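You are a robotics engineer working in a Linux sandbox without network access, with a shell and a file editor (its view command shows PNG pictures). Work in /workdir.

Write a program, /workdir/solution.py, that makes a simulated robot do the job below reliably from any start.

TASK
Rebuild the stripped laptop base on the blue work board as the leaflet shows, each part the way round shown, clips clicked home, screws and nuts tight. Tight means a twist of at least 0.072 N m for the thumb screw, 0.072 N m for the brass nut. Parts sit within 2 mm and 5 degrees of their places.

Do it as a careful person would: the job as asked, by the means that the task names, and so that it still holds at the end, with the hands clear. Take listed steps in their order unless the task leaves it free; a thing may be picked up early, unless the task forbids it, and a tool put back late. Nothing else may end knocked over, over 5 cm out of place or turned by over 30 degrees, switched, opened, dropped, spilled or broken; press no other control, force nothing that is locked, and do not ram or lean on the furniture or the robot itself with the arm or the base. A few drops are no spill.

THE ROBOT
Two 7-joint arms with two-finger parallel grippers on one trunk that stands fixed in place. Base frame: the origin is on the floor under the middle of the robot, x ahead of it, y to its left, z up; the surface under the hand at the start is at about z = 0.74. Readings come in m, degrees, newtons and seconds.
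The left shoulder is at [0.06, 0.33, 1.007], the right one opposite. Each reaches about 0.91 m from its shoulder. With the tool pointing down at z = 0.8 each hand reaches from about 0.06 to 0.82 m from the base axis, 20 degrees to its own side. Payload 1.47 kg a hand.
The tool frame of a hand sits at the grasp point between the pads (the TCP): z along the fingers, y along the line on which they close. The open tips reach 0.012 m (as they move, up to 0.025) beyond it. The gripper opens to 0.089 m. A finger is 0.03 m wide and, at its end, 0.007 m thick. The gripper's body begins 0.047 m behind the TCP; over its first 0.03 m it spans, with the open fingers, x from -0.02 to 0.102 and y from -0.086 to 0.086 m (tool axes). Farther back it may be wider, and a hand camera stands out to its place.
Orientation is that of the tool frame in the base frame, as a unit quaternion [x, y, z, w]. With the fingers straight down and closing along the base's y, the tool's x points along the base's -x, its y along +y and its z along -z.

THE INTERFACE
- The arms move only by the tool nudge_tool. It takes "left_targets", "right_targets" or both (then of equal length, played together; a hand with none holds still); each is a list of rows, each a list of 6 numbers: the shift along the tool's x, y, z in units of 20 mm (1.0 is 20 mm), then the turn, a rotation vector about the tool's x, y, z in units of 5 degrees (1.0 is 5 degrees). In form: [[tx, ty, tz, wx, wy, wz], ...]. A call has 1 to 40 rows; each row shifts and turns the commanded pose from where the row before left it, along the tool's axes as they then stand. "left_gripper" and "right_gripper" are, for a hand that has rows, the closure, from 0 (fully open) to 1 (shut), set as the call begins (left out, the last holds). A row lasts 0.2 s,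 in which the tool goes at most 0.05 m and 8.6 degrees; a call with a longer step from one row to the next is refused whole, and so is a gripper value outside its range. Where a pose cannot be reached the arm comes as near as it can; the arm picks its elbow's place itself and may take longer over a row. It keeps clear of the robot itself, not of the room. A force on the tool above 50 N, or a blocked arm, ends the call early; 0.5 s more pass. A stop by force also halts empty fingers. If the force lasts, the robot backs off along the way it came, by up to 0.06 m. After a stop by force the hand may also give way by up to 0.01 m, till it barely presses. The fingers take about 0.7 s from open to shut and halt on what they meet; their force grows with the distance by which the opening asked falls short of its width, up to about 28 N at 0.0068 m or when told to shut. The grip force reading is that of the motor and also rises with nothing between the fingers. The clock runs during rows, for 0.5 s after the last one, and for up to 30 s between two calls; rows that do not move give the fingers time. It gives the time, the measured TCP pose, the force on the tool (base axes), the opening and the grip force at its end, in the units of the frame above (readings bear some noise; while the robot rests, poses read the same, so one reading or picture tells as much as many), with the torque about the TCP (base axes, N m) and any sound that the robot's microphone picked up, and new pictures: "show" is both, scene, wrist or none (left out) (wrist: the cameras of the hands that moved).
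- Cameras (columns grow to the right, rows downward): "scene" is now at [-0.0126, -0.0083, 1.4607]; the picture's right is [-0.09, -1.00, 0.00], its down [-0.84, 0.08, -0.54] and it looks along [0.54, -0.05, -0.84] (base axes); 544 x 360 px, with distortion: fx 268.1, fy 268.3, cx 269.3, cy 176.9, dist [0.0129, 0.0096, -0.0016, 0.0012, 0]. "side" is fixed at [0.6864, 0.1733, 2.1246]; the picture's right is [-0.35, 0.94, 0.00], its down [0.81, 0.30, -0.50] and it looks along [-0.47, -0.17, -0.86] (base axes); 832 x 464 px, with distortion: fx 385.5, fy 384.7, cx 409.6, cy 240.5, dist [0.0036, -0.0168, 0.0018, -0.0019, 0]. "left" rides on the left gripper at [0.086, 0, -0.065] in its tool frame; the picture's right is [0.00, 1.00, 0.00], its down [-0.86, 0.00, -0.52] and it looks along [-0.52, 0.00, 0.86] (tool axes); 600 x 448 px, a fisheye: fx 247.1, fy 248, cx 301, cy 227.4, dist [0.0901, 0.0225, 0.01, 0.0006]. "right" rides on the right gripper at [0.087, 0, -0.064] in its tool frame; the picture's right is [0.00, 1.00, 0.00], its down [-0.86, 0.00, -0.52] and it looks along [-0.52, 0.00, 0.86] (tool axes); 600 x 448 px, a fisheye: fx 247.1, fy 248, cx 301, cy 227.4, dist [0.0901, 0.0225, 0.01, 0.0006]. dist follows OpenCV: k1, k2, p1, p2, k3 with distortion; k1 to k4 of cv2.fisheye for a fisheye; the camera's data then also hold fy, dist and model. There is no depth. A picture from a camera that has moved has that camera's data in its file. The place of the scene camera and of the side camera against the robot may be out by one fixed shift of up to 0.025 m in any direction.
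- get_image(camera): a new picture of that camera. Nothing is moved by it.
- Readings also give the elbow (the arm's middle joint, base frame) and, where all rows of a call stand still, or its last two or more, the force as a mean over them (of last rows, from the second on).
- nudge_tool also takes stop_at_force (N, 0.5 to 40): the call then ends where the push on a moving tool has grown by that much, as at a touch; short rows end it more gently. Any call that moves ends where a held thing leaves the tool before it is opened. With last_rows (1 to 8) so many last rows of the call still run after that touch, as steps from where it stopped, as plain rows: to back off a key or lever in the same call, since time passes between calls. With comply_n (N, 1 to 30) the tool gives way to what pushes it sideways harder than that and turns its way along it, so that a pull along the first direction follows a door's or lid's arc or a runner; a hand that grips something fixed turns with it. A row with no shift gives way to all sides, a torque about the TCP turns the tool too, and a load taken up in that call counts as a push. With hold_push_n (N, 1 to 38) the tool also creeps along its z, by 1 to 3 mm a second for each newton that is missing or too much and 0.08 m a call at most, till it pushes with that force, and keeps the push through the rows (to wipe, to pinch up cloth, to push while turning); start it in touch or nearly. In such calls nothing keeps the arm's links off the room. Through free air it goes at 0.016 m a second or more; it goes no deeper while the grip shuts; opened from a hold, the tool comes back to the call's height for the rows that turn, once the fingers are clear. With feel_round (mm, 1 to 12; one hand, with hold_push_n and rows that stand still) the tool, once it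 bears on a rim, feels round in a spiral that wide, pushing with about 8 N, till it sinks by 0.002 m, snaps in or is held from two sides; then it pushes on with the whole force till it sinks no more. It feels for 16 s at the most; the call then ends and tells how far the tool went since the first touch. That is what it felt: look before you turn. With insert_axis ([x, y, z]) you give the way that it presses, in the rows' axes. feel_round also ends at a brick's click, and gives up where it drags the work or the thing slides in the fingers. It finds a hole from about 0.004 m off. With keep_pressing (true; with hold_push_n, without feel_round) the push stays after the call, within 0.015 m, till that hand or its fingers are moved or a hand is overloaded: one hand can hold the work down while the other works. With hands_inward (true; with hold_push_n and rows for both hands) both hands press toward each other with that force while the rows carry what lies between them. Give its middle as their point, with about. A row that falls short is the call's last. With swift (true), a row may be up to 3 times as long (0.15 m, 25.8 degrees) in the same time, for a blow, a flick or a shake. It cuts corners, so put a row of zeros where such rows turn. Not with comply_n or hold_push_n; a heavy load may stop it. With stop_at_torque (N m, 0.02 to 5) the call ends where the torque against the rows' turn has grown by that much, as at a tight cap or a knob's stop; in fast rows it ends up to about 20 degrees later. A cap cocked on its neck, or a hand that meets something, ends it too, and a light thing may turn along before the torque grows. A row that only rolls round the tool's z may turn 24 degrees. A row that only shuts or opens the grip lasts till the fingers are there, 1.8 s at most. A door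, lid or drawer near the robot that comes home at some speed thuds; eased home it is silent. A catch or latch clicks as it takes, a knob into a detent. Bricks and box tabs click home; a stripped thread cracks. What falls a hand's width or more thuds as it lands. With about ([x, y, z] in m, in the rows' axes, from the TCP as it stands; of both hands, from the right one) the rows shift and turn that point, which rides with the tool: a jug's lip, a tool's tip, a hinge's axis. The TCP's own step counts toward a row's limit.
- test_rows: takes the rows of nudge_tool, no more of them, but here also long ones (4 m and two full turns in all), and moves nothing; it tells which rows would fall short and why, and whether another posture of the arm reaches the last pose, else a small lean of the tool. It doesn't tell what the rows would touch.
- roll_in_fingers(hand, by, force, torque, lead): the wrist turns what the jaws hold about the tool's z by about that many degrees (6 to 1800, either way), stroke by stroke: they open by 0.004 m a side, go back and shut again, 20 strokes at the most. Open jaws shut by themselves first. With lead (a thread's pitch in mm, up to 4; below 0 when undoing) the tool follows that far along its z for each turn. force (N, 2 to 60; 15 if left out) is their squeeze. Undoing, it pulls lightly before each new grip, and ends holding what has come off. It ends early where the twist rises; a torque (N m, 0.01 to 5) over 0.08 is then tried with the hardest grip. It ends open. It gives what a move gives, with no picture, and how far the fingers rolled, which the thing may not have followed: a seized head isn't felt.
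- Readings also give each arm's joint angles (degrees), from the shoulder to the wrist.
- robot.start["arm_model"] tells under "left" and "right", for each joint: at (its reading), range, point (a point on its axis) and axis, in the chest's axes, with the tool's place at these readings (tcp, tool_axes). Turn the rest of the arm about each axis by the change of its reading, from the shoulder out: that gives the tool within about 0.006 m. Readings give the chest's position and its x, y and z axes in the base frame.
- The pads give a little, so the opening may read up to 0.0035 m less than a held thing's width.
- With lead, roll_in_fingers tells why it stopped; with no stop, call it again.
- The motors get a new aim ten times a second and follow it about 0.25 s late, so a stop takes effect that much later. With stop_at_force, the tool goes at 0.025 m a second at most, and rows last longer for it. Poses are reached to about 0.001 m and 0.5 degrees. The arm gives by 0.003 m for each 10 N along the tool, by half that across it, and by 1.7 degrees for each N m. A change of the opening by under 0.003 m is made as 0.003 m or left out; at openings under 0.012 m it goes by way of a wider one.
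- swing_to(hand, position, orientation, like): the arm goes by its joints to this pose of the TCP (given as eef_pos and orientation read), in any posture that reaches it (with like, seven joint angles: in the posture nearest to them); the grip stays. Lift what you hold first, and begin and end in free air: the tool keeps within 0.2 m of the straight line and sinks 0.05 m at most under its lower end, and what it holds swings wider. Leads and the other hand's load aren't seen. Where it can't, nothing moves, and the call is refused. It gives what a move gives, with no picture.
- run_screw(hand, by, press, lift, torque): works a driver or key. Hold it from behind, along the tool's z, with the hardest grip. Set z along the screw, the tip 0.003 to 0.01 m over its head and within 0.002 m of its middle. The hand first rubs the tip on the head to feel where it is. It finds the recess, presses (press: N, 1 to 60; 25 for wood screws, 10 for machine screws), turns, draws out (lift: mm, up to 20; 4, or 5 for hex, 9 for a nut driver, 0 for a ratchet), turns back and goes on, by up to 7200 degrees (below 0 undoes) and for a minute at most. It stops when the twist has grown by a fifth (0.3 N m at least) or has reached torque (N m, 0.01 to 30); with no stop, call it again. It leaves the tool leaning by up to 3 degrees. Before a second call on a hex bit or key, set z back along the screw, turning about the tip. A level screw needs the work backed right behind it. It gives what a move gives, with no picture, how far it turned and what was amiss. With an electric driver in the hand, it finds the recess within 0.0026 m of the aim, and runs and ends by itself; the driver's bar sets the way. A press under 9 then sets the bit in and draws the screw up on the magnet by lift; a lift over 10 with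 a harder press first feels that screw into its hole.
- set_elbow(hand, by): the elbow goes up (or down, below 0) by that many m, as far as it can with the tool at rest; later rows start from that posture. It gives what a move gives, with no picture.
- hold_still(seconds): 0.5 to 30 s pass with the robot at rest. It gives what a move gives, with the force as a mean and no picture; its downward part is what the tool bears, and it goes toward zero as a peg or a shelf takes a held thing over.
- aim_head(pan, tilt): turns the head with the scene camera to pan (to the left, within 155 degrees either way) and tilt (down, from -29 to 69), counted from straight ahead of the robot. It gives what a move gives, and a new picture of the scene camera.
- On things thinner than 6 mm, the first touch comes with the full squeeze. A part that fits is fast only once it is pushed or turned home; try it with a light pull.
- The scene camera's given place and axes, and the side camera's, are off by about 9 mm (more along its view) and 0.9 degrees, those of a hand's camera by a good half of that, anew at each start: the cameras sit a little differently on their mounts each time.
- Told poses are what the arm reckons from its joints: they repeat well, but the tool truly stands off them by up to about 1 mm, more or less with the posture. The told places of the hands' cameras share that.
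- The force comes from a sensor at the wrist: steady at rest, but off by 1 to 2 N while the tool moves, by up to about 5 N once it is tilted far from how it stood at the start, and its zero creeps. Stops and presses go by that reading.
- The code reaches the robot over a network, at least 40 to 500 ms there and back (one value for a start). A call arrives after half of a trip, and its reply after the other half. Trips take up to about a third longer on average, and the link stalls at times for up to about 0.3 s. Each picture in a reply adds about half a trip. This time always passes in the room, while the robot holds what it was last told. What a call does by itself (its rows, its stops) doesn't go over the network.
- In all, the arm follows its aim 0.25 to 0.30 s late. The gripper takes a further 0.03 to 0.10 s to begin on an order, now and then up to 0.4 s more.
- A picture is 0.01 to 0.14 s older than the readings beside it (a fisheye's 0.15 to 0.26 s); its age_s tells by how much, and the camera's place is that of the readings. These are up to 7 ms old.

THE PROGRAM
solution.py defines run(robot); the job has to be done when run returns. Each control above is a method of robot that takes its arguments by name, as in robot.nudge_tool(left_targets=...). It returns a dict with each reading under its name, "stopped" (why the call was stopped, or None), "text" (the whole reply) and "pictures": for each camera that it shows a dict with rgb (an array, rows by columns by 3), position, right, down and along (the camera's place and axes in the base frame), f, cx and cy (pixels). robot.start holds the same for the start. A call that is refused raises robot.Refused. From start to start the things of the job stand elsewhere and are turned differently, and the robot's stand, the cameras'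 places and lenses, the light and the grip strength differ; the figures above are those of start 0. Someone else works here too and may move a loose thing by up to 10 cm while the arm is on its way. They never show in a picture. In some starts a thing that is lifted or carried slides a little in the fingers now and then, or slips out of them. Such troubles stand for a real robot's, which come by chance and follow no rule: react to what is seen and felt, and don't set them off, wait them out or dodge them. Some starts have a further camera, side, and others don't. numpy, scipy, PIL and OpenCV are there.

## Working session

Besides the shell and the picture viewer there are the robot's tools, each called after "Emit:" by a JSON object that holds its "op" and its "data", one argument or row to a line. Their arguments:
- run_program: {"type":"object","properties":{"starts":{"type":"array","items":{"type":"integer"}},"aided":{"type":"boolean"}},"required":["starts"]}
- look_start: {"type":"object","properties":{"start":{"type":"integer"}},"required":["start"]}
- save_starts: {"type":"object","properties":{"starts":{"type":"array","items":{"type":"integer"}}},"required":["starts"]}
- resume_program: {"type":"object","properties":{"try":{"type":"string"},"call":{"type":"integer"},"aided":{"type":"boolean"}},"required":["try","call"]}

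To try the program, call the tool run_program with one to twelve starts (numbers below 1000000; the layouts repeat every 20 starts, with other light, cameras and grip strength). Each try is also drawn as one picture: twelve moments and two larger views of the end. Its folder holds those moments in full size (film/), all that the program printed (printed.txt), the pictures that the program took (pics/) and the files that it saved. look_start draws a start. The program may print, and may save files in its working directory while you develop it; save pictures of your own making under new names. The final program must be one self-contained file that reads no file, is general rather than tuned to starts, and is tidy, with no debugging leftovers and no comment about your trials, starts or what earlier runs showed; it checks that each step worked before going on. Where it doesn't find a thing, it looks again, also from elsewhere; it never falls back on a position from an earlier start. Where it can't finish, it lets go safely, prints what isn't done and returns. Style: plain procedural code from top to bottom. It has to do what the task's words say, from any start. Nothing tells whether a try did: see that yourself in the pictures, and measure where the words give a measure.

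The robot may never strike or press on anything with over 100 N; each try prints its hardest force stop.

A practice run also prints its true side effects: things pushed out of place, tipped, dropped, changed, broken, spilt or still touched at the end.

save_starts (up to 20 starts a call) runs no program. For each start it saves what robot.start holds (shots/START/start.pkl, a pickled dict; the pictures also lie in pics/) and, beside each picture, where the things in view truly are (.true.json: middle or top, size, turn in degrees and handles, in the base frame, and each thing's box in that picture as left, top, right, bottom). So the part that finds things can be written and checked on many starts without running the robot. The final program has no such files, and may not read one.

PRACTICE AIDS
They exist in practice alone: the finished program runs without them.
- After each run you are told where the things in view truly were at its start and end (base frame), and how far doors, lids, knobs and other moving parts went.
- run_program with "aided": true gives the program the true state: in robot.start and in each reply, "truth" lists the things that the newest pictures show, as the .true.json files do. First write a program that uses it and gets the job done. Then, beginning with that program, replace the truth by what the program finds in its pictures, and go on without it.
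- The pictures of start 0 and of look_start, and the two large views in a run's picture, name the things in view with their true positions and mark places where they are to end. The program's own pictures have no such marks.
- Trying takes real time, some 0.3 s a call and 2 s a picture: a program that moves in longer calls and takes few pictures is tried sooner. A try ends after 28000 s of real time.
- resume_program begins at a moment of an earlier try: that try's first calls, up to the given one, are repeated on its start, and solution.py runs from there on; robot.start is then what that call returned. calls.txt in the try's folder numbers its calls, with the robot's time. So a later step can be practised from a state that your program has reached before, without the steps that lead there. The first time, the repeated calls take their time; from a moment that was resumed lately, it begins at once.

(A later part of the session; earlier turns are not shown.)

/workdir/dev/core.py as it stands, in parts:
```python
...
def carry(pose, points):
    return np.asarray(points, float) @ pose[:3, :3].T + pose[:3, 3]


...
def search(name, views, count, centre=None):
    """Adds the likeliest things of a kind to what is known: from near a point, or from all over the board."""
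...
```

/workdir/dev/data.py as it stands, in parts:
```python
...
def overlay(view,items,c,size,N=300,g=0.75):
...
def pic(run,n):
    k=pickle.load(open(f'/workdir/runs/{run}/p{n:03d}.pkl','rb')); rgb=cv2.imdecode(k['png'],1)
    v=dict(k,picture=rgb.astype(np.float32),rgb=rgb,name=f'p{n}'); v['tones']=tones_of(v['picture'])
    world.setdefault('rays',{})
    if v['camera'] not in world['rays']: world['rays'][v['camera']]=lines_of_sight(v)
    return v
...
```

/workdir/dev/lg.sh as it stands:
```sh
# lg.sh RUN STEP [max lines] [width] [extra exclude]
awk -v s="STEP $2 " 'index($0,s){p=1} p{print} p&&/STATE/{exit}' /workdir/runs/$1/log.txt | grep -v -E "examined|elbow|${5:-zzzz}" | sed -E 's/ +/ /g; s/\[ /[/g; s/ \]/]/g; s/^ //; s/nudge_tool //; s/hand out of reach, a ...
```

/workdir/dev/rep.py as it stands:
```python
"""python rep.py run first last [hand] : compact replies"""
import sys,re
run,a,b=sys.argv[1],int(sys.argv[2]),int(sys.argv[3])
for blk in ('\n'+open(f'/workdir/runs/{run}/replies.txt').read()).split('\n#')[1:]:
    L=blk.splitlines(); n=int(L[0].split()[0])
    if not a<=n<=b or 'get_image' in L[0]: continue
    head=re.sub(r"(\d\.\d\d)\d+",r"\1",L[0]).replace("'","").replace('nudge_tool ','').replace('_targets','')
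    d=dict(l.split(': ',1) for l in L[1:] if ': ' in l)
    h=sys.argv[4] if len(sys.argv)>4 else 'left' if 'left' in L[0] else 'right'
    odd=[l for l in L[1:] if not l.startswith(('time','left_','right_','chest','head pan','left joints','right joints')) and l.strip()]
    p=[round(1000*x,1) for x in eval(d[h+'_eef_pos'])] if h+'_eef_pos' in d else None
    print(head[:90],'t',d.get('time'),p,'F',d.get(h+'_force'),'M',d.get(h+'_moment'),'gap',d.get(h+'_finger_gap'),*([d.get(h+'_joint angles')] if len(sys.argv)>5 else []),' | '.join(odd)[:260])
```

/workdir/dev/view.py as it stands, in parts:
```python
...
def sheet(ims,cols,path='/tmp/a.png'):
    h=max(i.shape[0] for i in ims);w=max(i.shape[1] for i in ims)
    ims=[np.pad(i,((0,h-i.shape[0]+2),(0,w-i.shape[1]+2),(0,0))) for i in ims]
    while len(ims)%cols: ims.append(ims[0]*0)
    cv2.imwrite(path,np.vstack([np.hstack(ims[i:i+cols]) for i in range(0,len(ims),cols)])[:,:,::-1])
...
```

```bash
cd /workdir/runs; sh ../dev/lg.sh 012_start12 9 34 150 "in hand|offered"; echo;  sh ../dev/lg.sh 012_start12 13 30 150 "in hand|offered"
```

```text
269 p088 638.9 STEP 9 screw
279 p093 652.9 found screw [[296.3 -75.96 746.89] r[88.6 46.6 -97.1]] 1.54
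321 p114 722.0 found screw [[348.86 438.88 754.55] r[47.7 85.8 -43.5]] 2.05
324 p115 733.6 plan left hand over [[-21.39 -1.73 -10.4] r[-3.6 89.9 3.6]] 21.33 2.20 0.65
326 p116 738.8 plan left hand over [[-21.4 1.51 -10.4] r[3.2 90. -3.2]] 21.34 2.69 0.56
328 p117 745.7 plan left move [[-23.44 -0.42 2.2] r[-126.8 -1.1 -126.8]] 21.37 27.23 0.65
330 p118 750.4 plan left hand over [[-21.44 -0.32 -10.4] r[-0.7 90. 0.7]] 21.37 2.68 0.53
341 p123 768.7 found screw [[297.96 320.09 746.67] r[-83.3 56.6 86.1]] 2.72
343 p124 772.1 plan left hand over [[-21.44 -0.49 -10.4] r[-1. 90. 1.]] 21.37 2.64 0.55
353 p129 787.3 found screw [[291.99 304.03 747.04] r[-3. 91.9 3.4]] 2.05
365 p134 810.7 found screw [[289.23 349.4 746.82] r[-8.7 86.3 9.3]] 2.17
368 p135 820.1 plan right hand over [[-21.42 -1.02 -10.4] r[-2.1 90. 2.1]] 21.36 5.17 0.65
370 p136 828.0 plan right hand over [[-21.43 0.69 -10.4] r[1.5 90. -1.5]] 21.36 4.95 0.41
372 p137 835.7 moved? 0.21
381 p141 852.0 found screw [[214.88 434.22 746.8] r[-112. 27.5 111.9]] 2.85
383 p142 858.6 plan left hand over [[-21.44 -0.06 -10.4] r[-0.1 90. 0.1]] 21.37 4.00 0.47
384 p142 863.0 !! left OOR: row 15 (row 15: the arm would meet the robot's body; short by 0.009 m and 0.0 degrees)
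384 p142 863.0 TRAVEL failed [[-0.78 -0.32 -8.4] r[-0. 0.3 0.1]] [5.4 -93.2 -73.4 180.8 -73.1 93.1 -120.6]
385 p142 863.9 !! left OOR: row 1 (row 1: the arm would meet the robot's body; short by 0.018 m and 0.0 degrees)
387 p142 869.3 !! left OOR: row 6 (row 6: the arm would meet the robot's body; short by 0.011 m and 0.0 degrees)
390 p143 872.7 !! left OOR: row 1 (row 1: the arm would meet the robot's body; short by 0.011 m and 0.0 degrees)
390 p143 872.7 TRAVEL failed [[110.62 49.44 51.12] r[-0.1 -0.1 18.7]] [8.4 -97.3 -65.1 179.2 -65.3 97.7 -119.1]
391 p143 873.6 !! left OOR: row 1 (row 1: the arm would meet the robot's body; short by 0.043 m and 0.0 degrees)
400 p147 884.5 found screw [[238.47 411.21 746.36] r[126.6 3.3 -123.9]] 2.14
410 p152 899.4 found screw [[291.52 332.78 747.03] r[-0.6 92.9 0.3]] 1.55
413 p153 907.2 plan right hand over [[-21.42 -1.01 -10.4] r[-2.1 90. 2.1]] 21.36 10.24 0.53
415 p154 912.4 plan right move [[-21.44 0.41 11.2] r[126.7 -1.2 126.7]] 21.37 28.20 0.27
426 p159 932.1 found screw [[222.88 198.18 746.79] r[-62.3 73.2 62.6]] 3.03
428 p160 935.5 plan left hand over [[-21.44 0.11 -10.4] r[0.2 90. -0.2]] 21.37 3.31 0.46
431 p161 941.1 moved? 0.07
440 p165 951.7 found screw [[172.44 141.45 746.8] r[125.7 3.5 -125.6]] 2.88
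440 p165 951.7 STATE 9 real 3624

627 p216 1420.9 STEP 13 nut
667 p237 1484.3 plan right put [[0. 0. 29.43] r[127.3 -127.3 -0.]] 21.40 0.27 0.60
669 p238 1488.9 plan right put [[0. 0. 29.43] r[127.3 -127.3 -0.]] 21.40 0.05 0.76
671 p238 1494.1 down 11.71 [0.24 -1.2 -11.71] 21.20 [-0.9 -0.5 -0.6]
682 p243 1514.3 plan right put [[0. 0. 29.43] r[127.3 127.3 0.]] 21.40 0.35 0.63
684 p244 1519.0 plan right put [[0. 0. 29.43] r[127.3 127.3 0.]] 21.40 0.03 0.66
686 p244 1524.5 down 12.15 [-0.37 0.35 -12.15] 21.60 [-1. -0.6 -0.1]
697 p249 1545.2 plan right put [[0. 0. 29.43] r[127.3 -127.3 -0.]] 21.40 0.60 0.61
699 p250 1550.7 plan right put [[0. 0. 29.43] r[127.3 -127.3 -0.]] 21.40 0.02 0.79
701 p250 1556.1 down 11.90 [0.25 -0.14 -11.9] 21.60 [-0.9 -0.8 0.]
712 p255 1577.2 plan right put [[0. 0. 29.43] r[127.3 127.3 0.]] 21.40 0.63 0.58
714 p256 1582.5 plan right put [[0. 0. 29.43] r[127.3 127.3 0.]] 21.40 0.01 0.78
716 p256 1587.8 down 12.04 [-0.33 0.83 -12.04] 22.00 [-0.7 -0.5 0.]
727 p261 1608.8 plan right put [[0. 0. 29.43] r[127.3 -127.3 -0.]] 21.40 0.95 0.59
729 p262 1615.1 plan right put [[0. 0. 29.43] r[127.3 -127.3 -0.]] 21.40 0.02 0.81
731 p262 1620.8 down 11.96 [-0.58 0.08 -11.96] 21.60 [-1.2 -0.9 0.5]
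734 p263 1625.5 plan right put [[0. 0. 29.43] r[127.3 127.3 0.]] 21.40 0.02 0.80
736 p264 1628.4 plan right hand over [[0. -0. -20.41] r[-0. -0. -60.]] 21.57 0.01 0.83
738 p264 1632.7 down 7.15 [0.25 0.03 -7.15] 21.60 [-1. -0.4 -1.]
742 p265 1642.0 plan left put [[0. 0. 29.43] r[127.3 -127.3 -0.]] 21.40 0.64 0.78
745 p266 1646.8 plan left put [[0. 0. 29.43] r[127.3 -127.3 -0.]] 21.40 0.27 0.48
747 p266 1651.2 down 10.40 [1.16 -0.88 -10.4] 21.60 [-0.2 0.1 1.6]
760 p271 1681.5 plan right put [[0. 0. 29.43] r[127.3 127.3 0.]] 21.40 1.66 0.62
763 p272 1690.8 plan right put [[0. 0. 29.43] r[127.3 127.3 0.]] 21.40 0.05 0.80
765 p272 1697.0 down -0.05 [-0.09 0.03 0.05] 21.60 [-1. -0.5 -0.4]
766 p272 1698.2 shut [[-2.95 0.67 0.71] r[-0.1 -0.6 0.1]] 12.00 [2.4 3.1 -0.8] 16.9
773 p275 1708.5 slip [-7.09 -0.27 5.06] [-0.14 1.85 0.] 0.48 11.60
773 p275 1708.5 host mainboard [0.03 0.24 -0.37] [0. 0.02 0.01] 0.55
774 p275 1713.0 touch [[0.48 -0.77 -2.81] r[0. 0.3 0.2]] [-1.8 -1.4 2.4] [0.02 -0.19 -0.01] 11.60
775 p275 1716.9 !! stopped in row 17 (right hand): the torque grew by the amount asked; 
```

```bash
cd /workdir/runs; grep -h -A14 "STEP 11" 009*/log.txt 010*/log.txt 011*/log.txt | grep -E "touch|felt|CHECK" | sed -E 's/ +/ /g' | cut -c1-140 | head; cd ../dev; python -c "
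from data import *
ims=[]
for r,n in (('012_start0',166),('012_start0',202),('012_start0',203),('012_start12',193)):
    v=pic(r,n); b=[t for t in v['things'] if t['name']=='base'][0]['pose']
    ims.append(overlay(v,[],carry(b,[65,-135,8]),110,550))
V.sheet(ims,2)"
```

```text
 128 p040 212.8 CHECK heat sink [-1.28 2.43 2.11] [ 1.61 0.76 -0.89] 0.12
 59 p021 81.0 touch [[0.38 0.76 9.06] r[ 0.3 0.5 -0.1]] [-0.5 -0.1 0.9] [-0.02 0.07 -0.02]grep: 010*/log.txt: No such file or directory
```

View /tmp/a.png

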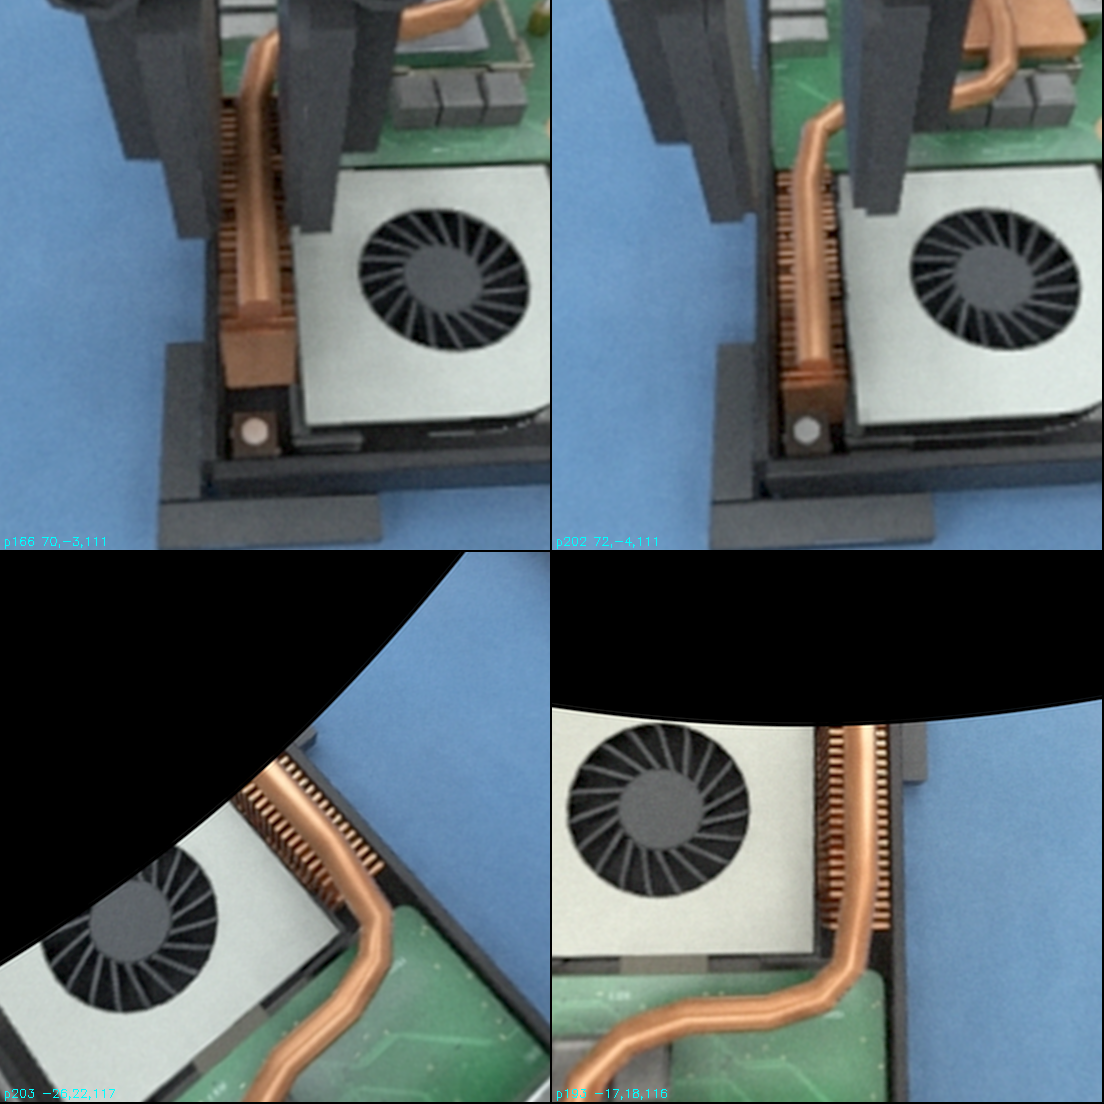

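```bash
cd /workdir/runs; awk '$1>=590 && $1<=641' 012_start2/log.txt | grep -v -E "examined|elbow|plan" | sed -E 's/ +/ /g; s/the commanded.*//' | cut -c1-150 | head -24; echo; awk '$1>=340 && $1<=355' 012_start9/log.txt | grep -v -E "examined|elbow" | sed -E 's/ +/ /g; s/the commanded.*//' | cut -c1-150; cd ../dev; python rep.py 012_start2 599 602 | cut -c1-150
```

```text
 590 p283 971.2 shut [[0.26 0.28 0.39] r[-0. -0. -0.1]] 11.90 [0.2 0.1 0.7] 18.4
 591 p284 971.2 in hand [-0.16 -0.22 -0.01] [ 0. -0.26 0.1 ] 0.49
 595 p285 982.1 offered [-0.6 -0.01 0.03] 0.71 [[-69.88 0.62 -34.45] r[-0.1 0.4 0.2]]
 597 p286 983.7 offered [-0.89 0.03 0.02] 0.70 [[ -0.35 0.73 -22.2 ] r[-0.1 -0. 0.1]]
 599 p286 986.6 down 0.64 [-0.04 -0.04 -0.64] 20.30 [ 0.8 0.2 -0.1]
 600 p286 987.6 shut [[0.11 0.44 0.7 ] r[-0.1 -0.1 -0.1]] 11.50 [ 0.7 -0.1 0.1] 18.3
 601 p287 987.6 in hand [-0.09 0.25 0.33] [-0. 0.24 -0. ] 0.56
 602 p287 988.6 !! nudge_tool heard: thud | stopped in row 1 (right hand): the held thing left the tool; 
 605 p287 995.0 LOST screw [[429.82 -31.27 873.57] r[ 35.1 34.6 -84.3]] 4.60
 605 p287 995.0 LOST screw [[429.82 -31.27 873.57] r[ 35.1 34.6 -84.3]] 4.60
 616 p292 1007.8 found screw [[379.06 6.16 746.17] r[ 8.3 88.1 -8.1]] 3.71
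 622 p294 1018.6 down 0.50 [-0.06 0.8 -0.5 ] 22.00 [ 1.1 -0.3 -0.3]
 623 p294 1020.1 shut [[ 0.06 -0.8 0.5 ] r[ 0.1 0.1 -0.4]] 12.30 [ 1. -0.3 -0.3] 16.9
 624 p295 1020.1 in hand [-0.3 0.08 -0.01] [-0. -0.46 -0.03] 0.51
 628 p296 1037.4 offered [ 2.3 0.71 -1.02] 0.83 [[-71.28 -1.33 -37.59] r[-0. 0.2 -0. ]]
 630 p297 1039.1 offered [ 0.57 0.53 -1.64] 0.66 [[ -0.64 -0.18 -20.77] r[0. 0.3 0.1]]
 632 p297 1041.9 down 0.69 [-0.1 -0.74 -0.69] 19.90 [ 0.2 -0.1 0.5]
 633 p297 1043.2 shut [[0.03 0.44 0.76] r[-0.1 0.2 -0.1]] 12.30 [-0.4 -0.1 0.5] 18.1
 634 p298 1043.2 in hand [-0.9 0.15 0.34] [-0.01 -0.81 0. ] 0.68
 639 p298 1057.4 !! nudge_tool stopped in row 23 (left hand): the held thing left the tool; 
 640 p298 1059.3 LOST screw [[537.25 -39.8 807.18] r[ 4.8 4.4 -87. ]] 4.60

 343 p139 653.5 offered [ 0.05 -0.15 -1.51] 0.96 [[-71.04 0.69 -35.76] r[0.2 0.1 0.2]]
 345 p140 656.3 offered [-0.42 -0.24 -1.58] 0.83 [[ -0.3 0.09 -22.63] r[0. 0.1 0.2]]
 347 p140 659.8 down 0.22 [-0.18 0.66 -0.22] 19.90 [ 0.2 -0.7 -0.5]
 348 p140 661.0 shut [[ 0.25 -0.36 0.43] r[-0. -0.1 -0.2]] 12.00 [ 0.6 -0.8 -0.4] 23.6
 349 p141 661.0 in hand [-0.67 0. 0.5 ] [ 0.02 -0.02 -0. ] 0.63
 354 p141 670.7 !! nudge_tool heard: thud | stopped in row 5 (left hand): the held thing left the tool; 
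 354 p141 670.7 LOST screw [[448.99 15.02 859. ] r[-38.9 21.5 121.6]] 4.80
599 {stop_at_force: 4, right: 4} t 986.6 [430.0, -45.6, 887.3] F [0.8, 0.2, -0.1] M [0.0, 0.09, 0.08] gap 0.0203 
600 {right_gripper: 0.95, right: 1} t 987.6 [429.6, -45.7, 887.3] F [0.7, -0.1, 0.1] M [0.02, 0.15, 0.12] gap 0.0115 
602 {left_gripper: 0.74, left: 1} t 988.6 [430.0, -0.1, 872.4] F [0.2, -0.1, 0.3] M [0.09, 0.0, -0.01] gap 0.022 heard: thud | stopped in row 1 (right
```

```bash
cd /workdir/runs; grep -h -E "offered|rolled:|pulled|CHECK (screw|nut)" 012_start{0,4,12,13}/log.txt | sed -E 's/ +/ /g; s/\[\[.*\]\] \[/[/; s/roll_in_fingers fingers//; s/the twist at the wrist rose to the torque asked for/TWIST/' | grep -v offered | cut -c1-110 | awk '{$2="";print}' | head -60
```

```text
280  512.8 pulled [ 2.4 1.9 -4.7]
286  517.9 CHECK screw [[0.49 0.51 2.59] r[ 0.6 0.4 -0.1]] 0.56 TRUE [-65. 21. 13.] yaw -123.0 tilt 0
291  592.8 !! rolled: 682.0 | strokes: 9
297  664.0 !! rolled: 707.0 | strokes: 9
303  722.0 !! rolled: 393.0 | strokes: 7 | stopped: TWIST
309  741.6 !! rolled: 2.0 | strokes: 2 | stopped: TWIST
669  1335.3 pulled [ 3.1 1.9 -5.5]
675  1340.5 CHECK nut [[ 0.02 -0.16 4.94] r[ 0.2 0.4 -89.6]] 0.82 TRUE [ -8. -65. 26.] yaw -148.0 tilt 0
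678  1407.2 !! rolled: 1070.0 | strokes: 7
682  1484.7 !! rolled: 951.0 | strokes: 8 | stopped: TWIST
686  1501.4 !! rolled: 2.0 | strokes: 2 | stopped: TWIST
709  1544.6 pulled [ 3.3 1.2 -5.1]
715  1549.5 CHECK nut [[-0.24 -0.22 4.69] r[ -0.1 0.1 -120.1]] 0.78 TRUE [ -8. -121. 26.] yaw 69.0 tilt 0
718  1618.4 !! rolled: 1080.0 | strokes: 7
722  1689.1 !! rolled: 796.0 | strokes: 7 | stopped: TWIST
726  1707.6 !! rolled: 22.0 | strokes: 2 | stopped: TWIST
276  481.4 pulled [-0.3 5. -4.1]
285  492.7 CHECK screw [[0.57 0.24 2.56] r[ 0.6 -0.4 29.8]] 0.67 TRUE [-64. 22. 13.] yaw -58.0 tilt 0
289  528.0 !! rolled: 297.0 | strokes: 4 | stopped: TWIST
294  546.1 !! rolled: 120.0 | strokes: 2
299  572.8 !! rolled: 102.0 | strokes: 3 | stopped: TWIST
304  589.2 !! rolled: 120.0 | strokes: 2
309  615.7 !! rolled: 109.0 | strokes: 3 | stopped: TWIST
314  641.8 !! rolled: 107.0 | strokes: 3 | stopped: TWIST
348  715.0 pulled [ 1.6 1.4 -4.3]
357  726.9 CHECK screw [[0.41 0.15 1.59] r[0.1 0. 0. ]] 0.74 TRUE [ 28. -66. 13.] yaw -90.0 tilt 0
242  437.6 pulled [ 2.9 3.4 -6.4]
249  445.6 CHECK screw [[0.3 0.37 2.1 ] r[0.4 0.2 0.2]] 0.66 TRUE [-64. 22. 13.] yaw -88.0 tilt 0
253  512.9 !! rolled: 865.0 | strokes: 7
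258  581.4 !! rolled: 830.0 | strokes: 7
263  616.8 !! rolled: 87.0 | strokes: 4 | stopped: TWIST
268  637.6 !! rolled: 1.0 | strokes: 2 | stopped: TWIST
548  1125.8 pulled [ 0.1 -0.7 -0.1]
557  1148.7 pulled [-0.3 -0.7 -0.8]
609  1249.3 pulled [ 2.7 2.2 -4.9]
615  1255.4 CHECK nut [[ 0.01 -0.14 4.78] r[ -0. -0.5 -89.9]] 0.77 TRUE [ -9. -64. 26.] yaw -129.0 tilt 0
618  1322.5 !! rolled: 1050.0 | strokes: 7
622  1400.4 !! rolled: 1005.0 | strokes: 8 | stopped: TWIST
626  1419.6 !! rolled: 21.0 | strokes: 2 | stopped: TWIST
776  1718.6 pulled [-1.2 -0.6 -0.3]
786  1741.1 pulled [-1.2 -0.6 -0.1]
818  1799.2 pulled [-0.7 -0.9 -0.3]
828  1822.7 pulled [-1.2 -0.9 0. ]
859  1881.7 pulled [-1.2 -0.7 0.7]
869  1906.5 pulled [-0.9 0.3 2.8]
293  467.6 pulled [ 4. -1.8 -5.7]
299  472.5 CHECK screw [[0.26 0.66 2.57] r[ -0.2 -0.8 -90.1]] 0.51 TRUE [-64. 23. 13.] yaw -180.0 tilt 0
303  515.3 !! rolled: 304.0 | strokes: 4 | stopped: TWIST
308  540.1 !! rolled: 120.0 | strokes: 3
313  610.4 !! rolled: 438.0 | strokes: 8
318  678.4 !! rolled: 448.0 | strokes: 8
```

```bash
cd /workdir/runs; for s in 0 2 4 9 12 13; do echo "== $s"; awk '/STATE stock/{exit} /found (screw|nut|jack|speaker)/' 012_start$s/log.txt | sed -E 's/ +/ /g; s/\[ /[/g; s/^.*found //; s/\.[0-9]+ / /g;s/\.[0-9]+\]/]/g' | tr '\n' ';'; echo; done; awk '/STEP 9/{p=1} p' 012_start12/log.txt | grep -E "examined|found" | head -9 | sed -E 's/ +/ /g' | cut -c1-170;  awk '/STEP 13/{p=1} p' 012_start12/log.txt | grep -E "examined|found" | head -5 | sed -E 's/ +/ /g' | cut -c1-170
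```

```text
== 0
speaker [[382 251 746] r[-0 -0 -4]] 4.24;speaker [[452 356 748] r[0 -0. 176]] 4.23;nut [[314 -292 747 ] r[-1 -2 56]] 6.23;nut [[484 -465 747] r[4 -0 56]] 5.74;jack [[312 242 746 ] r[-1 -0 -72]] 4.36;screw [[283 270 745 ] r[-109 30 109]] 3.84;screw [[496 357 754] r[132 3 -118]] 2.92;
== 2
speaker [[411 364 747] r[0 0 -112]] 4.68;speaker [[632 426 746] r[60 61. -75. ]] 2.29;nut [[468 -459 747] r[1 -0 -122]] 5.89;nut [[413 -203 747] r[4 -2 -127]] 5.44;jack [[423 209 748] r[-0 -1 28]] 4.84;screw [[530 360 753] r[20 86 -22]] 5.14;screw [[578 375 753] r[-121 15 117]] 4.51;
== 4
speaker [[253 326 748] r[-0 0 -47]] 4.93;speaker [[265 413 748] r[-0 0 140]] 4.53;nut [[434 -359 747] r[0 0 -47]] 5.92;nut [[250 -69 747] r[0 -0 93]] 5.55;jack [[229 189 746] r[-70. -69 69]] 5.36;screw [[338 355 754] r[-56 76 55]] 5.25;screw [[410 477 754] r[-98 44 99]] 5.05;
== 9
speaker [[392 208 747] r[0 1 -81]] 4.18;speaker [[485 411 747] r[-15 -23 -105]] 4.18;nut [[404 -443 747] r[-0 -1 93]] 5.85;nut [[322 -428 745] r[-20 88 20]] 4.90;jack [[311 336 747] r[-83 45 -54. ]] 4.37;screw [[384 321 754 ] r[-24 87 24]] 4.99;screw [[370 249 753] r[19 83 -20]] 4.51;
== 12
speaker [[413 502 747] r[-0 0 82]] 3.40;speaker [[545 492 747] r[1 -0 108]] 3.09;nut [[460 -306 748] r[1 -0 -115]] 6.15;nut [[321 29 738] r[2 -0 169]] 5.67;jack [[581 435 747] r[2 -3 63]] 3.55;screw [[359 281 754] r[-84 58 83]] 4.64;screw [[301 -204 746] r[14 88 -14]] 2.67;
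== 13
speaker [[311 276 747] r[0 -0 37. ]] 4.47;speaker [[387 357 748] r[0 -0 89]] 4.31;nut [[368 -398 747] r[-0 -0 -18]] 6.00;nut [[233. -416 739] r[-0 0 -96]] 5.71;jack [[480 249 747] r[1. 0 -60]] 4.30;screw [[397 193 753] r[-14 90 14]] 5.55;screw [[244 -45 753] r[-24 91 23]] 4.23;
 271 p089 644.6 examined screw 1 0.59 [[ 305.23 -208.64 746.81] r[-70.1 68.9 70. ]] level 0.65 [[ 305.26 -208.61 746.82] r[-70.3 68.7 70.3]] [np.float64(0.4), np.float64(
 279 p093 652.9 found screw [[296.3 -75.96 746.89] r[ 88.6 46.6 -97.1]] 1.54
 282 p094 662.0 examined screw 1 1.07 [[284.98 -68.01 746.8 ] r[-22.3 88. 22.3]] level 1.00 [[285.16 -68.07 746.78] r[-22.4 88. 22.4]] [np.float64(1.0), np.float64(1.0), 
 321 p114 722.0 found screw [[348.86 438.88 754.55] r[ 47.7 85.8 -43.5]] 2.05
 324 p115 733.6 examined screw 1 2.45 [[355.17 434.58 754.84] r[ 126.7 1.2 -127.1]] level 2.59 [[355.18 434.43 754.88] r[ 126.9 1.2 -126.9]] [np.float64(2.1), np.float64(
 326 p116 738.8 examined screw 2 2.42 [[345.8 434.35 754.08] r[-0.2 84.8 0.8]] level 2.34 [[345.61 434.33 754.28] r[ 0.9 90. -0.4]] [np.float64(2.2), np.float64(2.2), np.
 328 p117 745.7 examined screw 3 2.36 [[351.93 429.26 753.85] r[-72.5 58. 81. ]] level 1.84 [[351.98 429.27 753.83] r[-77.1 63.5 76.2]] [np.float64(2.1), np.float64(2.1),
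 330 p118 750.4 examined screw 4 2.17 [[351.87 429.23 753.87] r[-71.4 57.4 80.9]] level 2.08 [[352.48 429.01 754.5 ] r[-80.8 60.5 79.6]] [np.float64(1.9), np.float64(2.0)
 332 p119 758.0 examined screw 5 1.95 [[355.55 434.51 753.14] r[ 114.8 7.9 -131.5]] level 1.69 [[355.71 434.54 753.21] r[ 122.7 10.2 -122.8]] [np.float64(1.8), np.float64
 659 p233 1468.3 examined nut 1 6.58 [[ 437.18 -139.88 758.64] r[ -0.1 180. -0. ]] level 5.04 [[ 437.33 -140.05 758.57] r[ -0.1 180. -0. ]] [np.float64(4.4), np.float64(6
 667 p237 1484.3 examined nut 5 4.96 [[ 437.02 -139.88 746.82] r[ -0.4 -0.1 -104.7]] level 4.91 [[ 437.08 -139.82 746.85] r[ 0. -0. -104.7]] [np.float64(3.7), np.float64(
 669 p238 1488.9 examined nut 6 4.96 [[ 437. -139.98 746.59] r[-0.6 -0.2 1. ]] level 5.00 [[ 436.94 -139.91 746.56] r[-0. -0. 2.4]] [np.float64(3.7), np.float64(4.8), np.
 674 p239 1497.9 examined nut 1 6.67 [[ 436.81 -140. 758.63] r[ -0. -180. -0.]] level 5.25 [[ 436.81 -140.02 758.65] r[ -0.1 -180. -0. ]] [np.float64(4.0), np.float64(6.5
 682 p243 1514.3 examined nut 5 5.26 [[ 436.98 -139.81 746.53] r[-0.1 -0.9 93.6]] level 5.19 [[ 436.89 -139.88 746.51] r[-0. -0. 94.]] [np.float64(3.5), np.float64(4.9), 
```

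```bash
cd /workdir/dev; python -c "
from data import *
ims=[]
for r,n,c in (('012_start12',115,(354,435,754)),('012_start12',116,(354,435,754)),('012_start12',117,(354,435,754)),('012_start12',118,(354,435,754)),('012_start12',232,(321,28,745)),('012_start12',234,(321,28,745)),('012_start12',237,(321,28,745)),('012_start12',238,(321,28,745)),('012_start0',80,(281,273,746)),('012_start0',82,(281,273,746)),('012_start0',85,(281,273,746)),('012_start0',113,(281,273,746))):
    v=pic(r,n); ims.append(overlay(v,[],c,60,280))
V.sheet(ims,4)"
```

```text
(no output)
```

View /tmp/a.png

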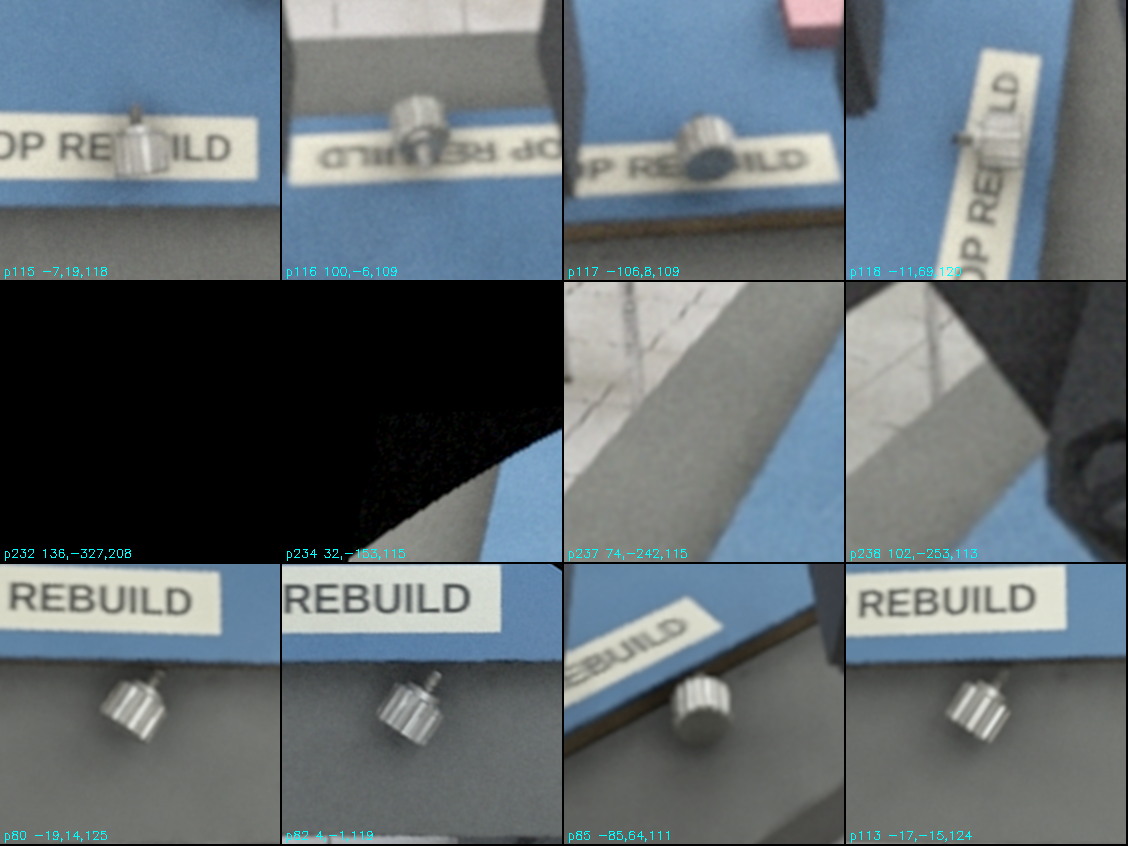

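```bash
cd /workdir/runs; python - <<'E'
import re,glob,numpy as np
for s in (0,2,4,9,12,13):
    step=None;n=0
    for l in open(f'012_start{s}/log.txt'):
        if 'STEP' in l: step=l.split('STEP')[1].strip()
        m=re.search(r' slip \[(.*?)\] \[(.*?)\] (\S+)',l)
        if m:
            n+=1; a=np.array(m[1].split(),float); r=np.array(m[2].split(),float)
            if np.linalg.norm(a)>1.0 or np.linalg.norm(r)>2.5: print(s,step,l.split()[:2],a,r,m[3])
    print(s,n,'puts')
E
sh ../dev/lg.sh 012_start12 12 22 150 "in hand|host|slip"; sh ../dev/lg.sh 012_start2 2 12 150 "in hand|host|slip"
```

```text
0 7 mainboard ['209', 'p077'] [1.12 0.16 1.55] [-0.48  4.37  0.33] 0.48
0 11 heat sink ['522', 'p166'] [ 3.11  0.62 -1.  ] [ 0.55  1.75 -0.57] 0.44
0 11 heat sink ['528', 'p168'] [ 2.14 -0.21  1.1 ] [0.26 2.5  0.04] 0.45
0 11 heat sink ['547', 'p173'] [ 1.14  0.22 -1.05] [ 0.05 -0.05 -0.28] 0.47
0 11 heat sink ['553', 'p175'] [ 0.62  0.12 -1.13] [ 0.36 -0.38 -0.08] 0.47
0 11 heat sink ['572', 'p180'] [4.19 0.6  1.33] [-0.41  4.09 -0.56] 0.47
0 11 heat sink ['578', 'p182'] [1.18 0.15 1.13] [ 0.04  2.7  -0.13] 0.36
0 11 heat sink ['597', 'p187'] [ 2.23  0.29 -0.51] [-0.99  0.91 -0.25] 0.47
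0 11 heat sink ['603', 'p189'] [ 0.16  0.21 -1.73] [ 0.95 -0.93 -0.19] 0.45
0 11 heat sink ['622', 'p194'] [ 2.45 -0.13  0.22] [-0.16  2.36  0.01] 0.47
0 11 heat sink ['647', 'p201'] [ 0.95 -0.21  0.26] [-0.33  1.07  0.06] 0.54
0 14 memory ['852', 'p264'] [ 1.06  0.   -0.49] [-0.12 -0.54 -0.08] 0.38
0 14 memory ['889', 'p273'] [ 0.39 -0.12 -1.57] [ 0.08 -0.61 -0.38] 0.32
0 14 memory ['918', 'p280'] [ 0.98  0.01 -0.91] [-0.14 -3.14 -0.11] 0.40
0 14 memory ['939', 'p285'] [ 1.24 -0.01 -0.7 ] [ 0.3  -0.81 -0.07] 0.39
0 14 memory ['947', 'p287'] [-0.81  0.03  0.08] [-0.04 -2.89 -0.1 ] 0.39
0 14 memory ['968', 'p292'] [ 1.04  0.02 -0.32] [ 0.05 -0.77  0.01] 0.42
0 14 memory ['976', 'p294'] [-0.84 -0.   -0.15] [-0.03 -2.8  -0.09] 0.41
0 14 memory ['1005', 'p301'] [-0.76 -0.   -0.28] [ 0.28 -2.58  0.2 ] 0.42
0 16 cell ['1309', 'p375'] [-6.55  0.06  5.33] [ 0.1   3.54 -0.  ] 0.59
0 18 battery ['1461', 'p431'] [-0.14  0.2   6.28] [-0.62 -0.03 -0.01] 0.72
0 63 puts
2 6 jack ['553', 'p272'] [ 0.44 -0.06 -1.02] [-0.04  0.38 -0.06] 0.27
2 8 puts
4 10 puts
9 2 speaker ['102', 'p041'] [ 1.03 -0.01 -0.09] [-0.07  0.84  0.21] 0.74
9 6 jack ['236', 'p089'] [3.21 0.01 4.65] [-0.06 -0.62  0.04] 0.31
9 9 puts
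12 11 heat sink ['474', 'p177'] [ 1.31 -0.35 -0.67] [0.28 0.19 0.25] 0.52
12 11 heat sink ['499', 'p184'] [ 1.64 -0.28  0.05] [-0.06  1.11  0.24] 0.50
12 11 heat sink ['524', 'p191'] [ 0.6  -0.21  0.95] [0.14 1.28 0.13] 0.50
12 13 nut ['773', 'p275'] [-7.09 -0.27  5.06] [-0.14  1.85  0.  ] 0.48
12 13 nut ['783', 'p277'] [ 1.2  -0.32  0.9 ] [-0.2   1.05  0.  ] 0.44
12 13 nut ['825', 'p288'] [-7.32 -0.19  5.64] [-0.15  4.07  0.01] 0.58
12 13 nut ['856', 'p297'] [-7.1  -0.16  5.72] [-0.06  3.32 -0.  ] 0.62
12 16 cell ['944', 'p320'] [ 1.42  0.18 -0.51] [-0.37 -7.11  0.01] 0.56
12 16 cell ['950', 'p322'] [-0.27 -0.36 -1.17] [-0.08 -7.5   0.02] 0.39
12 17 radio card ['1108', 'p379'] [-10.11  -0.03   2.97] [ 0.29  0.66 -0.26] 0.23
12 30 puts
13 4 switch card ['193', 'p079'] [1.08 0.07 0.13] [ 0.02 -0.66  0.03] 0.62
13 6 jack ['233', 'p093'] [ 7.14 -0.34  4.27] [ 0.15  0.07 -0.35] 0.20
13 9 puts
530 p193 1086.2 STEP 12 nut
533 p194 1093.7 plan left put [[0. 0. 29.43] r[127.3 -127.3 -0.]] 21.40 2.22 0.75
535 p195 1096.7 plan left put [[0. 0. 29.43] r[127.3 -127.3 -0.]] 21.40 2.22 0.65
537 p195 1101.2 down 1.03 [-0. 0.02 -1.03] 21.60 [0. -0.6 0.1]
538 p195 1102.8 shut [[-0.21 -0.09 0.83] r[-0.1 0. -0.1]] 11.60 [0. -0.5 0.2] 24.0
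546 p198 1119.5 touch [[-0.1 0.31 1.28] r[-0.2 0. -0.2]] [0.1 -0.6 0.7] [0.09 -0.02 0.] 11.60
547 p198 1124.1 turned [[0.38 -0.72 0.2] r[-0.2 -0.5 -74.8]] [2. -1. 3.2] [0.04 -0.07 0.01]
548 p198 1125.8 pulled [[-0.08 0.06 -2.1] r[-0.2 -0.2 -75.]] [0.1 -0.7 -0.1]
555 p200 1142.3 touch [[-0.11 0.31 0.88] r[-0.1 0. 0.1]] [0. -0.9 1.3] [0.1 -0.02 0.01] 11.60
556 p200 1147.0 turned [[-0.24 -1.4 0.72] r[0. 0.1 -74.8]] [0.3 -0.9 3.4] [0.04 0.05 0.]
557 p200 1148.7 pulled [[-0.69 -0.16 -1.34] r[-0.1 0.4 -75.]] [-0.3 -0.7 -0.8]
561 p200 1155.1 laid [0.17 -0. 11.] [0.3 -0.3 0.5]
566 p201 1164.9 plan right put [[0. 0. 29.43] r[127.3 127.3 0.]] 21.40 0.11 0.96
568 p202 1167.7 plan right put [[0. 0. 29.43] r[127.3 -127.3 -0.]] 21.40 0.02 0.79
570 p202 1171.7 down 12.13 [-0.07 -0.02 -12.13] 20.80 [-1. -0.2 0.]
574 p203 1180.8 plan left put [[0. 0. 29.43] r[127.3 127.3 0.]] 21.40 0.20 0.78
576 p204 1183.7 plan left put [[0. 0. 29.43] r[127.3 127.3 0.]] 21.40 0.14 0.48
578 p204 1187.9 down 11.87 [-0.02 -0.5 -11.87] 21.20 [0.2 -0.7 0.4]
590 p209 1215.4 plan right put [[0. 0. 29.43] r[127.3 127.3 0.]] 21.40 0.00 0.63
592 p209 1220.6 down 12.17 [-0.06 -0.01 -12.17] 21.60 [-1. -0.1 0.3]
595 p210 1224.6 plan right put [[0. 0. 29.43] r[127.3 -127.3 -0.]] 21.40 0.12 0.88
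597 p211 1227.4 plan right put [[0. 0. 29.43] r[127.3 -127.3 -0.]] 21.40 0.09 0.73
87 p036 165.2 STEP 2 speaker
127 p057 223.9 found speaker [[632.37 426.24 748.49] r[65.7 66.9 -71.9]] 2.69
166 p078 287.6 found speaker [[632.79 427.49 746.98] r[62.5 62.1 -74.1]] 2.47
205 p099 350.8 found speaker [[632.54 426.76 747.25] r[61.5 62.4 -74.4]] 2.38
245 p120 416.6 found speaker [[632.47 426.35 747.92] r[64.6 65.6 -72.7]] 2.53
284 p141 481.2 found speaker [[632.3 424.16 748.06] r[65.9 72. -66.5]] 2.32
323 p162 547.9 found speaker [[632.67 426.85 748.03] r[65.2 65.7 -72.4]] 2.46
362 p183 612.5 found speaker [[632.53 426.79 748.35] r[66.1 68.2 -71.3]] 2.71
401 p204 674.9 found speaker [[632.56 427.07 747.45] r[63.1 65.3 -73.4]] 2.49
440 p225 741.2 found speaker [[632.58 426.66 747.33] r[60.3 62.7 -74.6]] 2.40
479 p246 806.2 found speaker [[632.38 426.24 748.55] r[63.4 66.5 -73.3]] 2.39
479 p246 806.2 STATE 2 real 1998
```

```bash
cd /workdir/runs; awk '$1>=531 && $1<=598' 012_start12/log.txt | grep -E "examined" | sed -E 's/ +/ /g; s/np.float64//g; s/\.[0-9]+ / /g' | cut -c1-150 | head -8; awk '$1>=88 && $1<=127' 012_start2/log.txt | grep -E "examined|TRAVEL|!!" | sed -E 's/ +/ /g; s/np.float64//g' | cut -c1-170 | head -4; cd ../dev; python -c "
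from data import *
ims=[]
for r,n,c,s in (('012_start12',194,(321,28,745),40),('012_start12',195,(321,28,745),40),('012_start12',201,None,60),('012_start12',209,None,60),('012_start12',233,(437,-140,753),60),('012_start12',237,(437,-140,753),60),('012_start2',37,(632,429,748),110),('012_start2',58,(632,429,748),110)):
    v=pic(r,n)
    if c is None:
        c=min([t['pose'][:3,3] for t in v['things'] if t['name']=='nut'],key=lambda p:np.linalg.norm(p-v['tool'][:3,3])); print(c)
    ims.append(overlay(v,[],c,s,280))
V.sheet(ims,4)"
```

```text
 533 p194 1093 examined nut 1 6 [[320 28 740.78] r[ 2 -0 169.6]] level 5 [[321 28 740.98] r[ -0. 0. 169.5]] [(4.1), (5.2), (6.4)]
 535 p195 1096 examined nut 2 5 [[321 28 739.33] r[-1 -1 19.3]] level 5 [[321 28 739.35] r[-0. 0. 19.5]] [(3.6), (5.4), (5.4)]
 566 p201 1164 examined nut 1 6 [[ 436 -139 747.53] r[0 0 0.5]] level 6 [[ 437 -139 747.77] r[ 0. -0. 0.6]] [(3.4), (5.9), (6.6)]
 568 p202 1167 examined nut 2 6 [[ 436 -139 746.68] r[ 1 0 -40.2]] level 6 [[ 436 -139 746.54] r[ 0. 0. -40.5]] [(3.8), (5.8), (6.0)]
 574 p203 1180 examined nut 1 5 [[ 436 -139 746.63] r[ 0 -0 -0.5]] level 5 [[ 436 -139 746.73] r[ 0. -0. -0.8]] [(4.4), (5.2), (5.8)]
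 576 p204 1183 examined nut 2 4 [[ 436 -140 746.56] r[ -2 -1 -40.7]] level 4 [[ 436 -139 746.2] r[ -0. -0. -40.4]] [(3.7), (3.9), (4.3)]
 582 p205 1198 examined nut 1 6 [[ 437 -139 758.33] r[ -0 180. -0. ]] level 5 [[ 437 -139 758.36] r[ 0 -180. -0. ]] [(3.5), (6.2), (6.4)]
 590 p209 1215 examined nut 5 5 [[ 437 -139 746.59] r[ 0 -0 -41. ]] level 5 [[ 437 -139 746 ] r[ 0. -0. -41.4]] [(3.4), (4.9), (5.1)]
 89 p037 171.3 examined speaker 1 1.48 [[632.88 425.28 749.23] r[ 71.5 72.2 -69.5]] level 1.31 [[632.93 425.21 749.39] r[ 69.6 69.1 -69.5]] [(0.7), (1.3), (1.5)]
 104 p043 205.5 !! set_elbow right hand out of reach, approached as far as the arm can: row 1
 109 p045 211.9 !! set_elbow right hand out of reach, approached as far as the arm can: row 1
[ 435.22 -140.1   747.27]
[ 436.5 -139.9  746.2]
```

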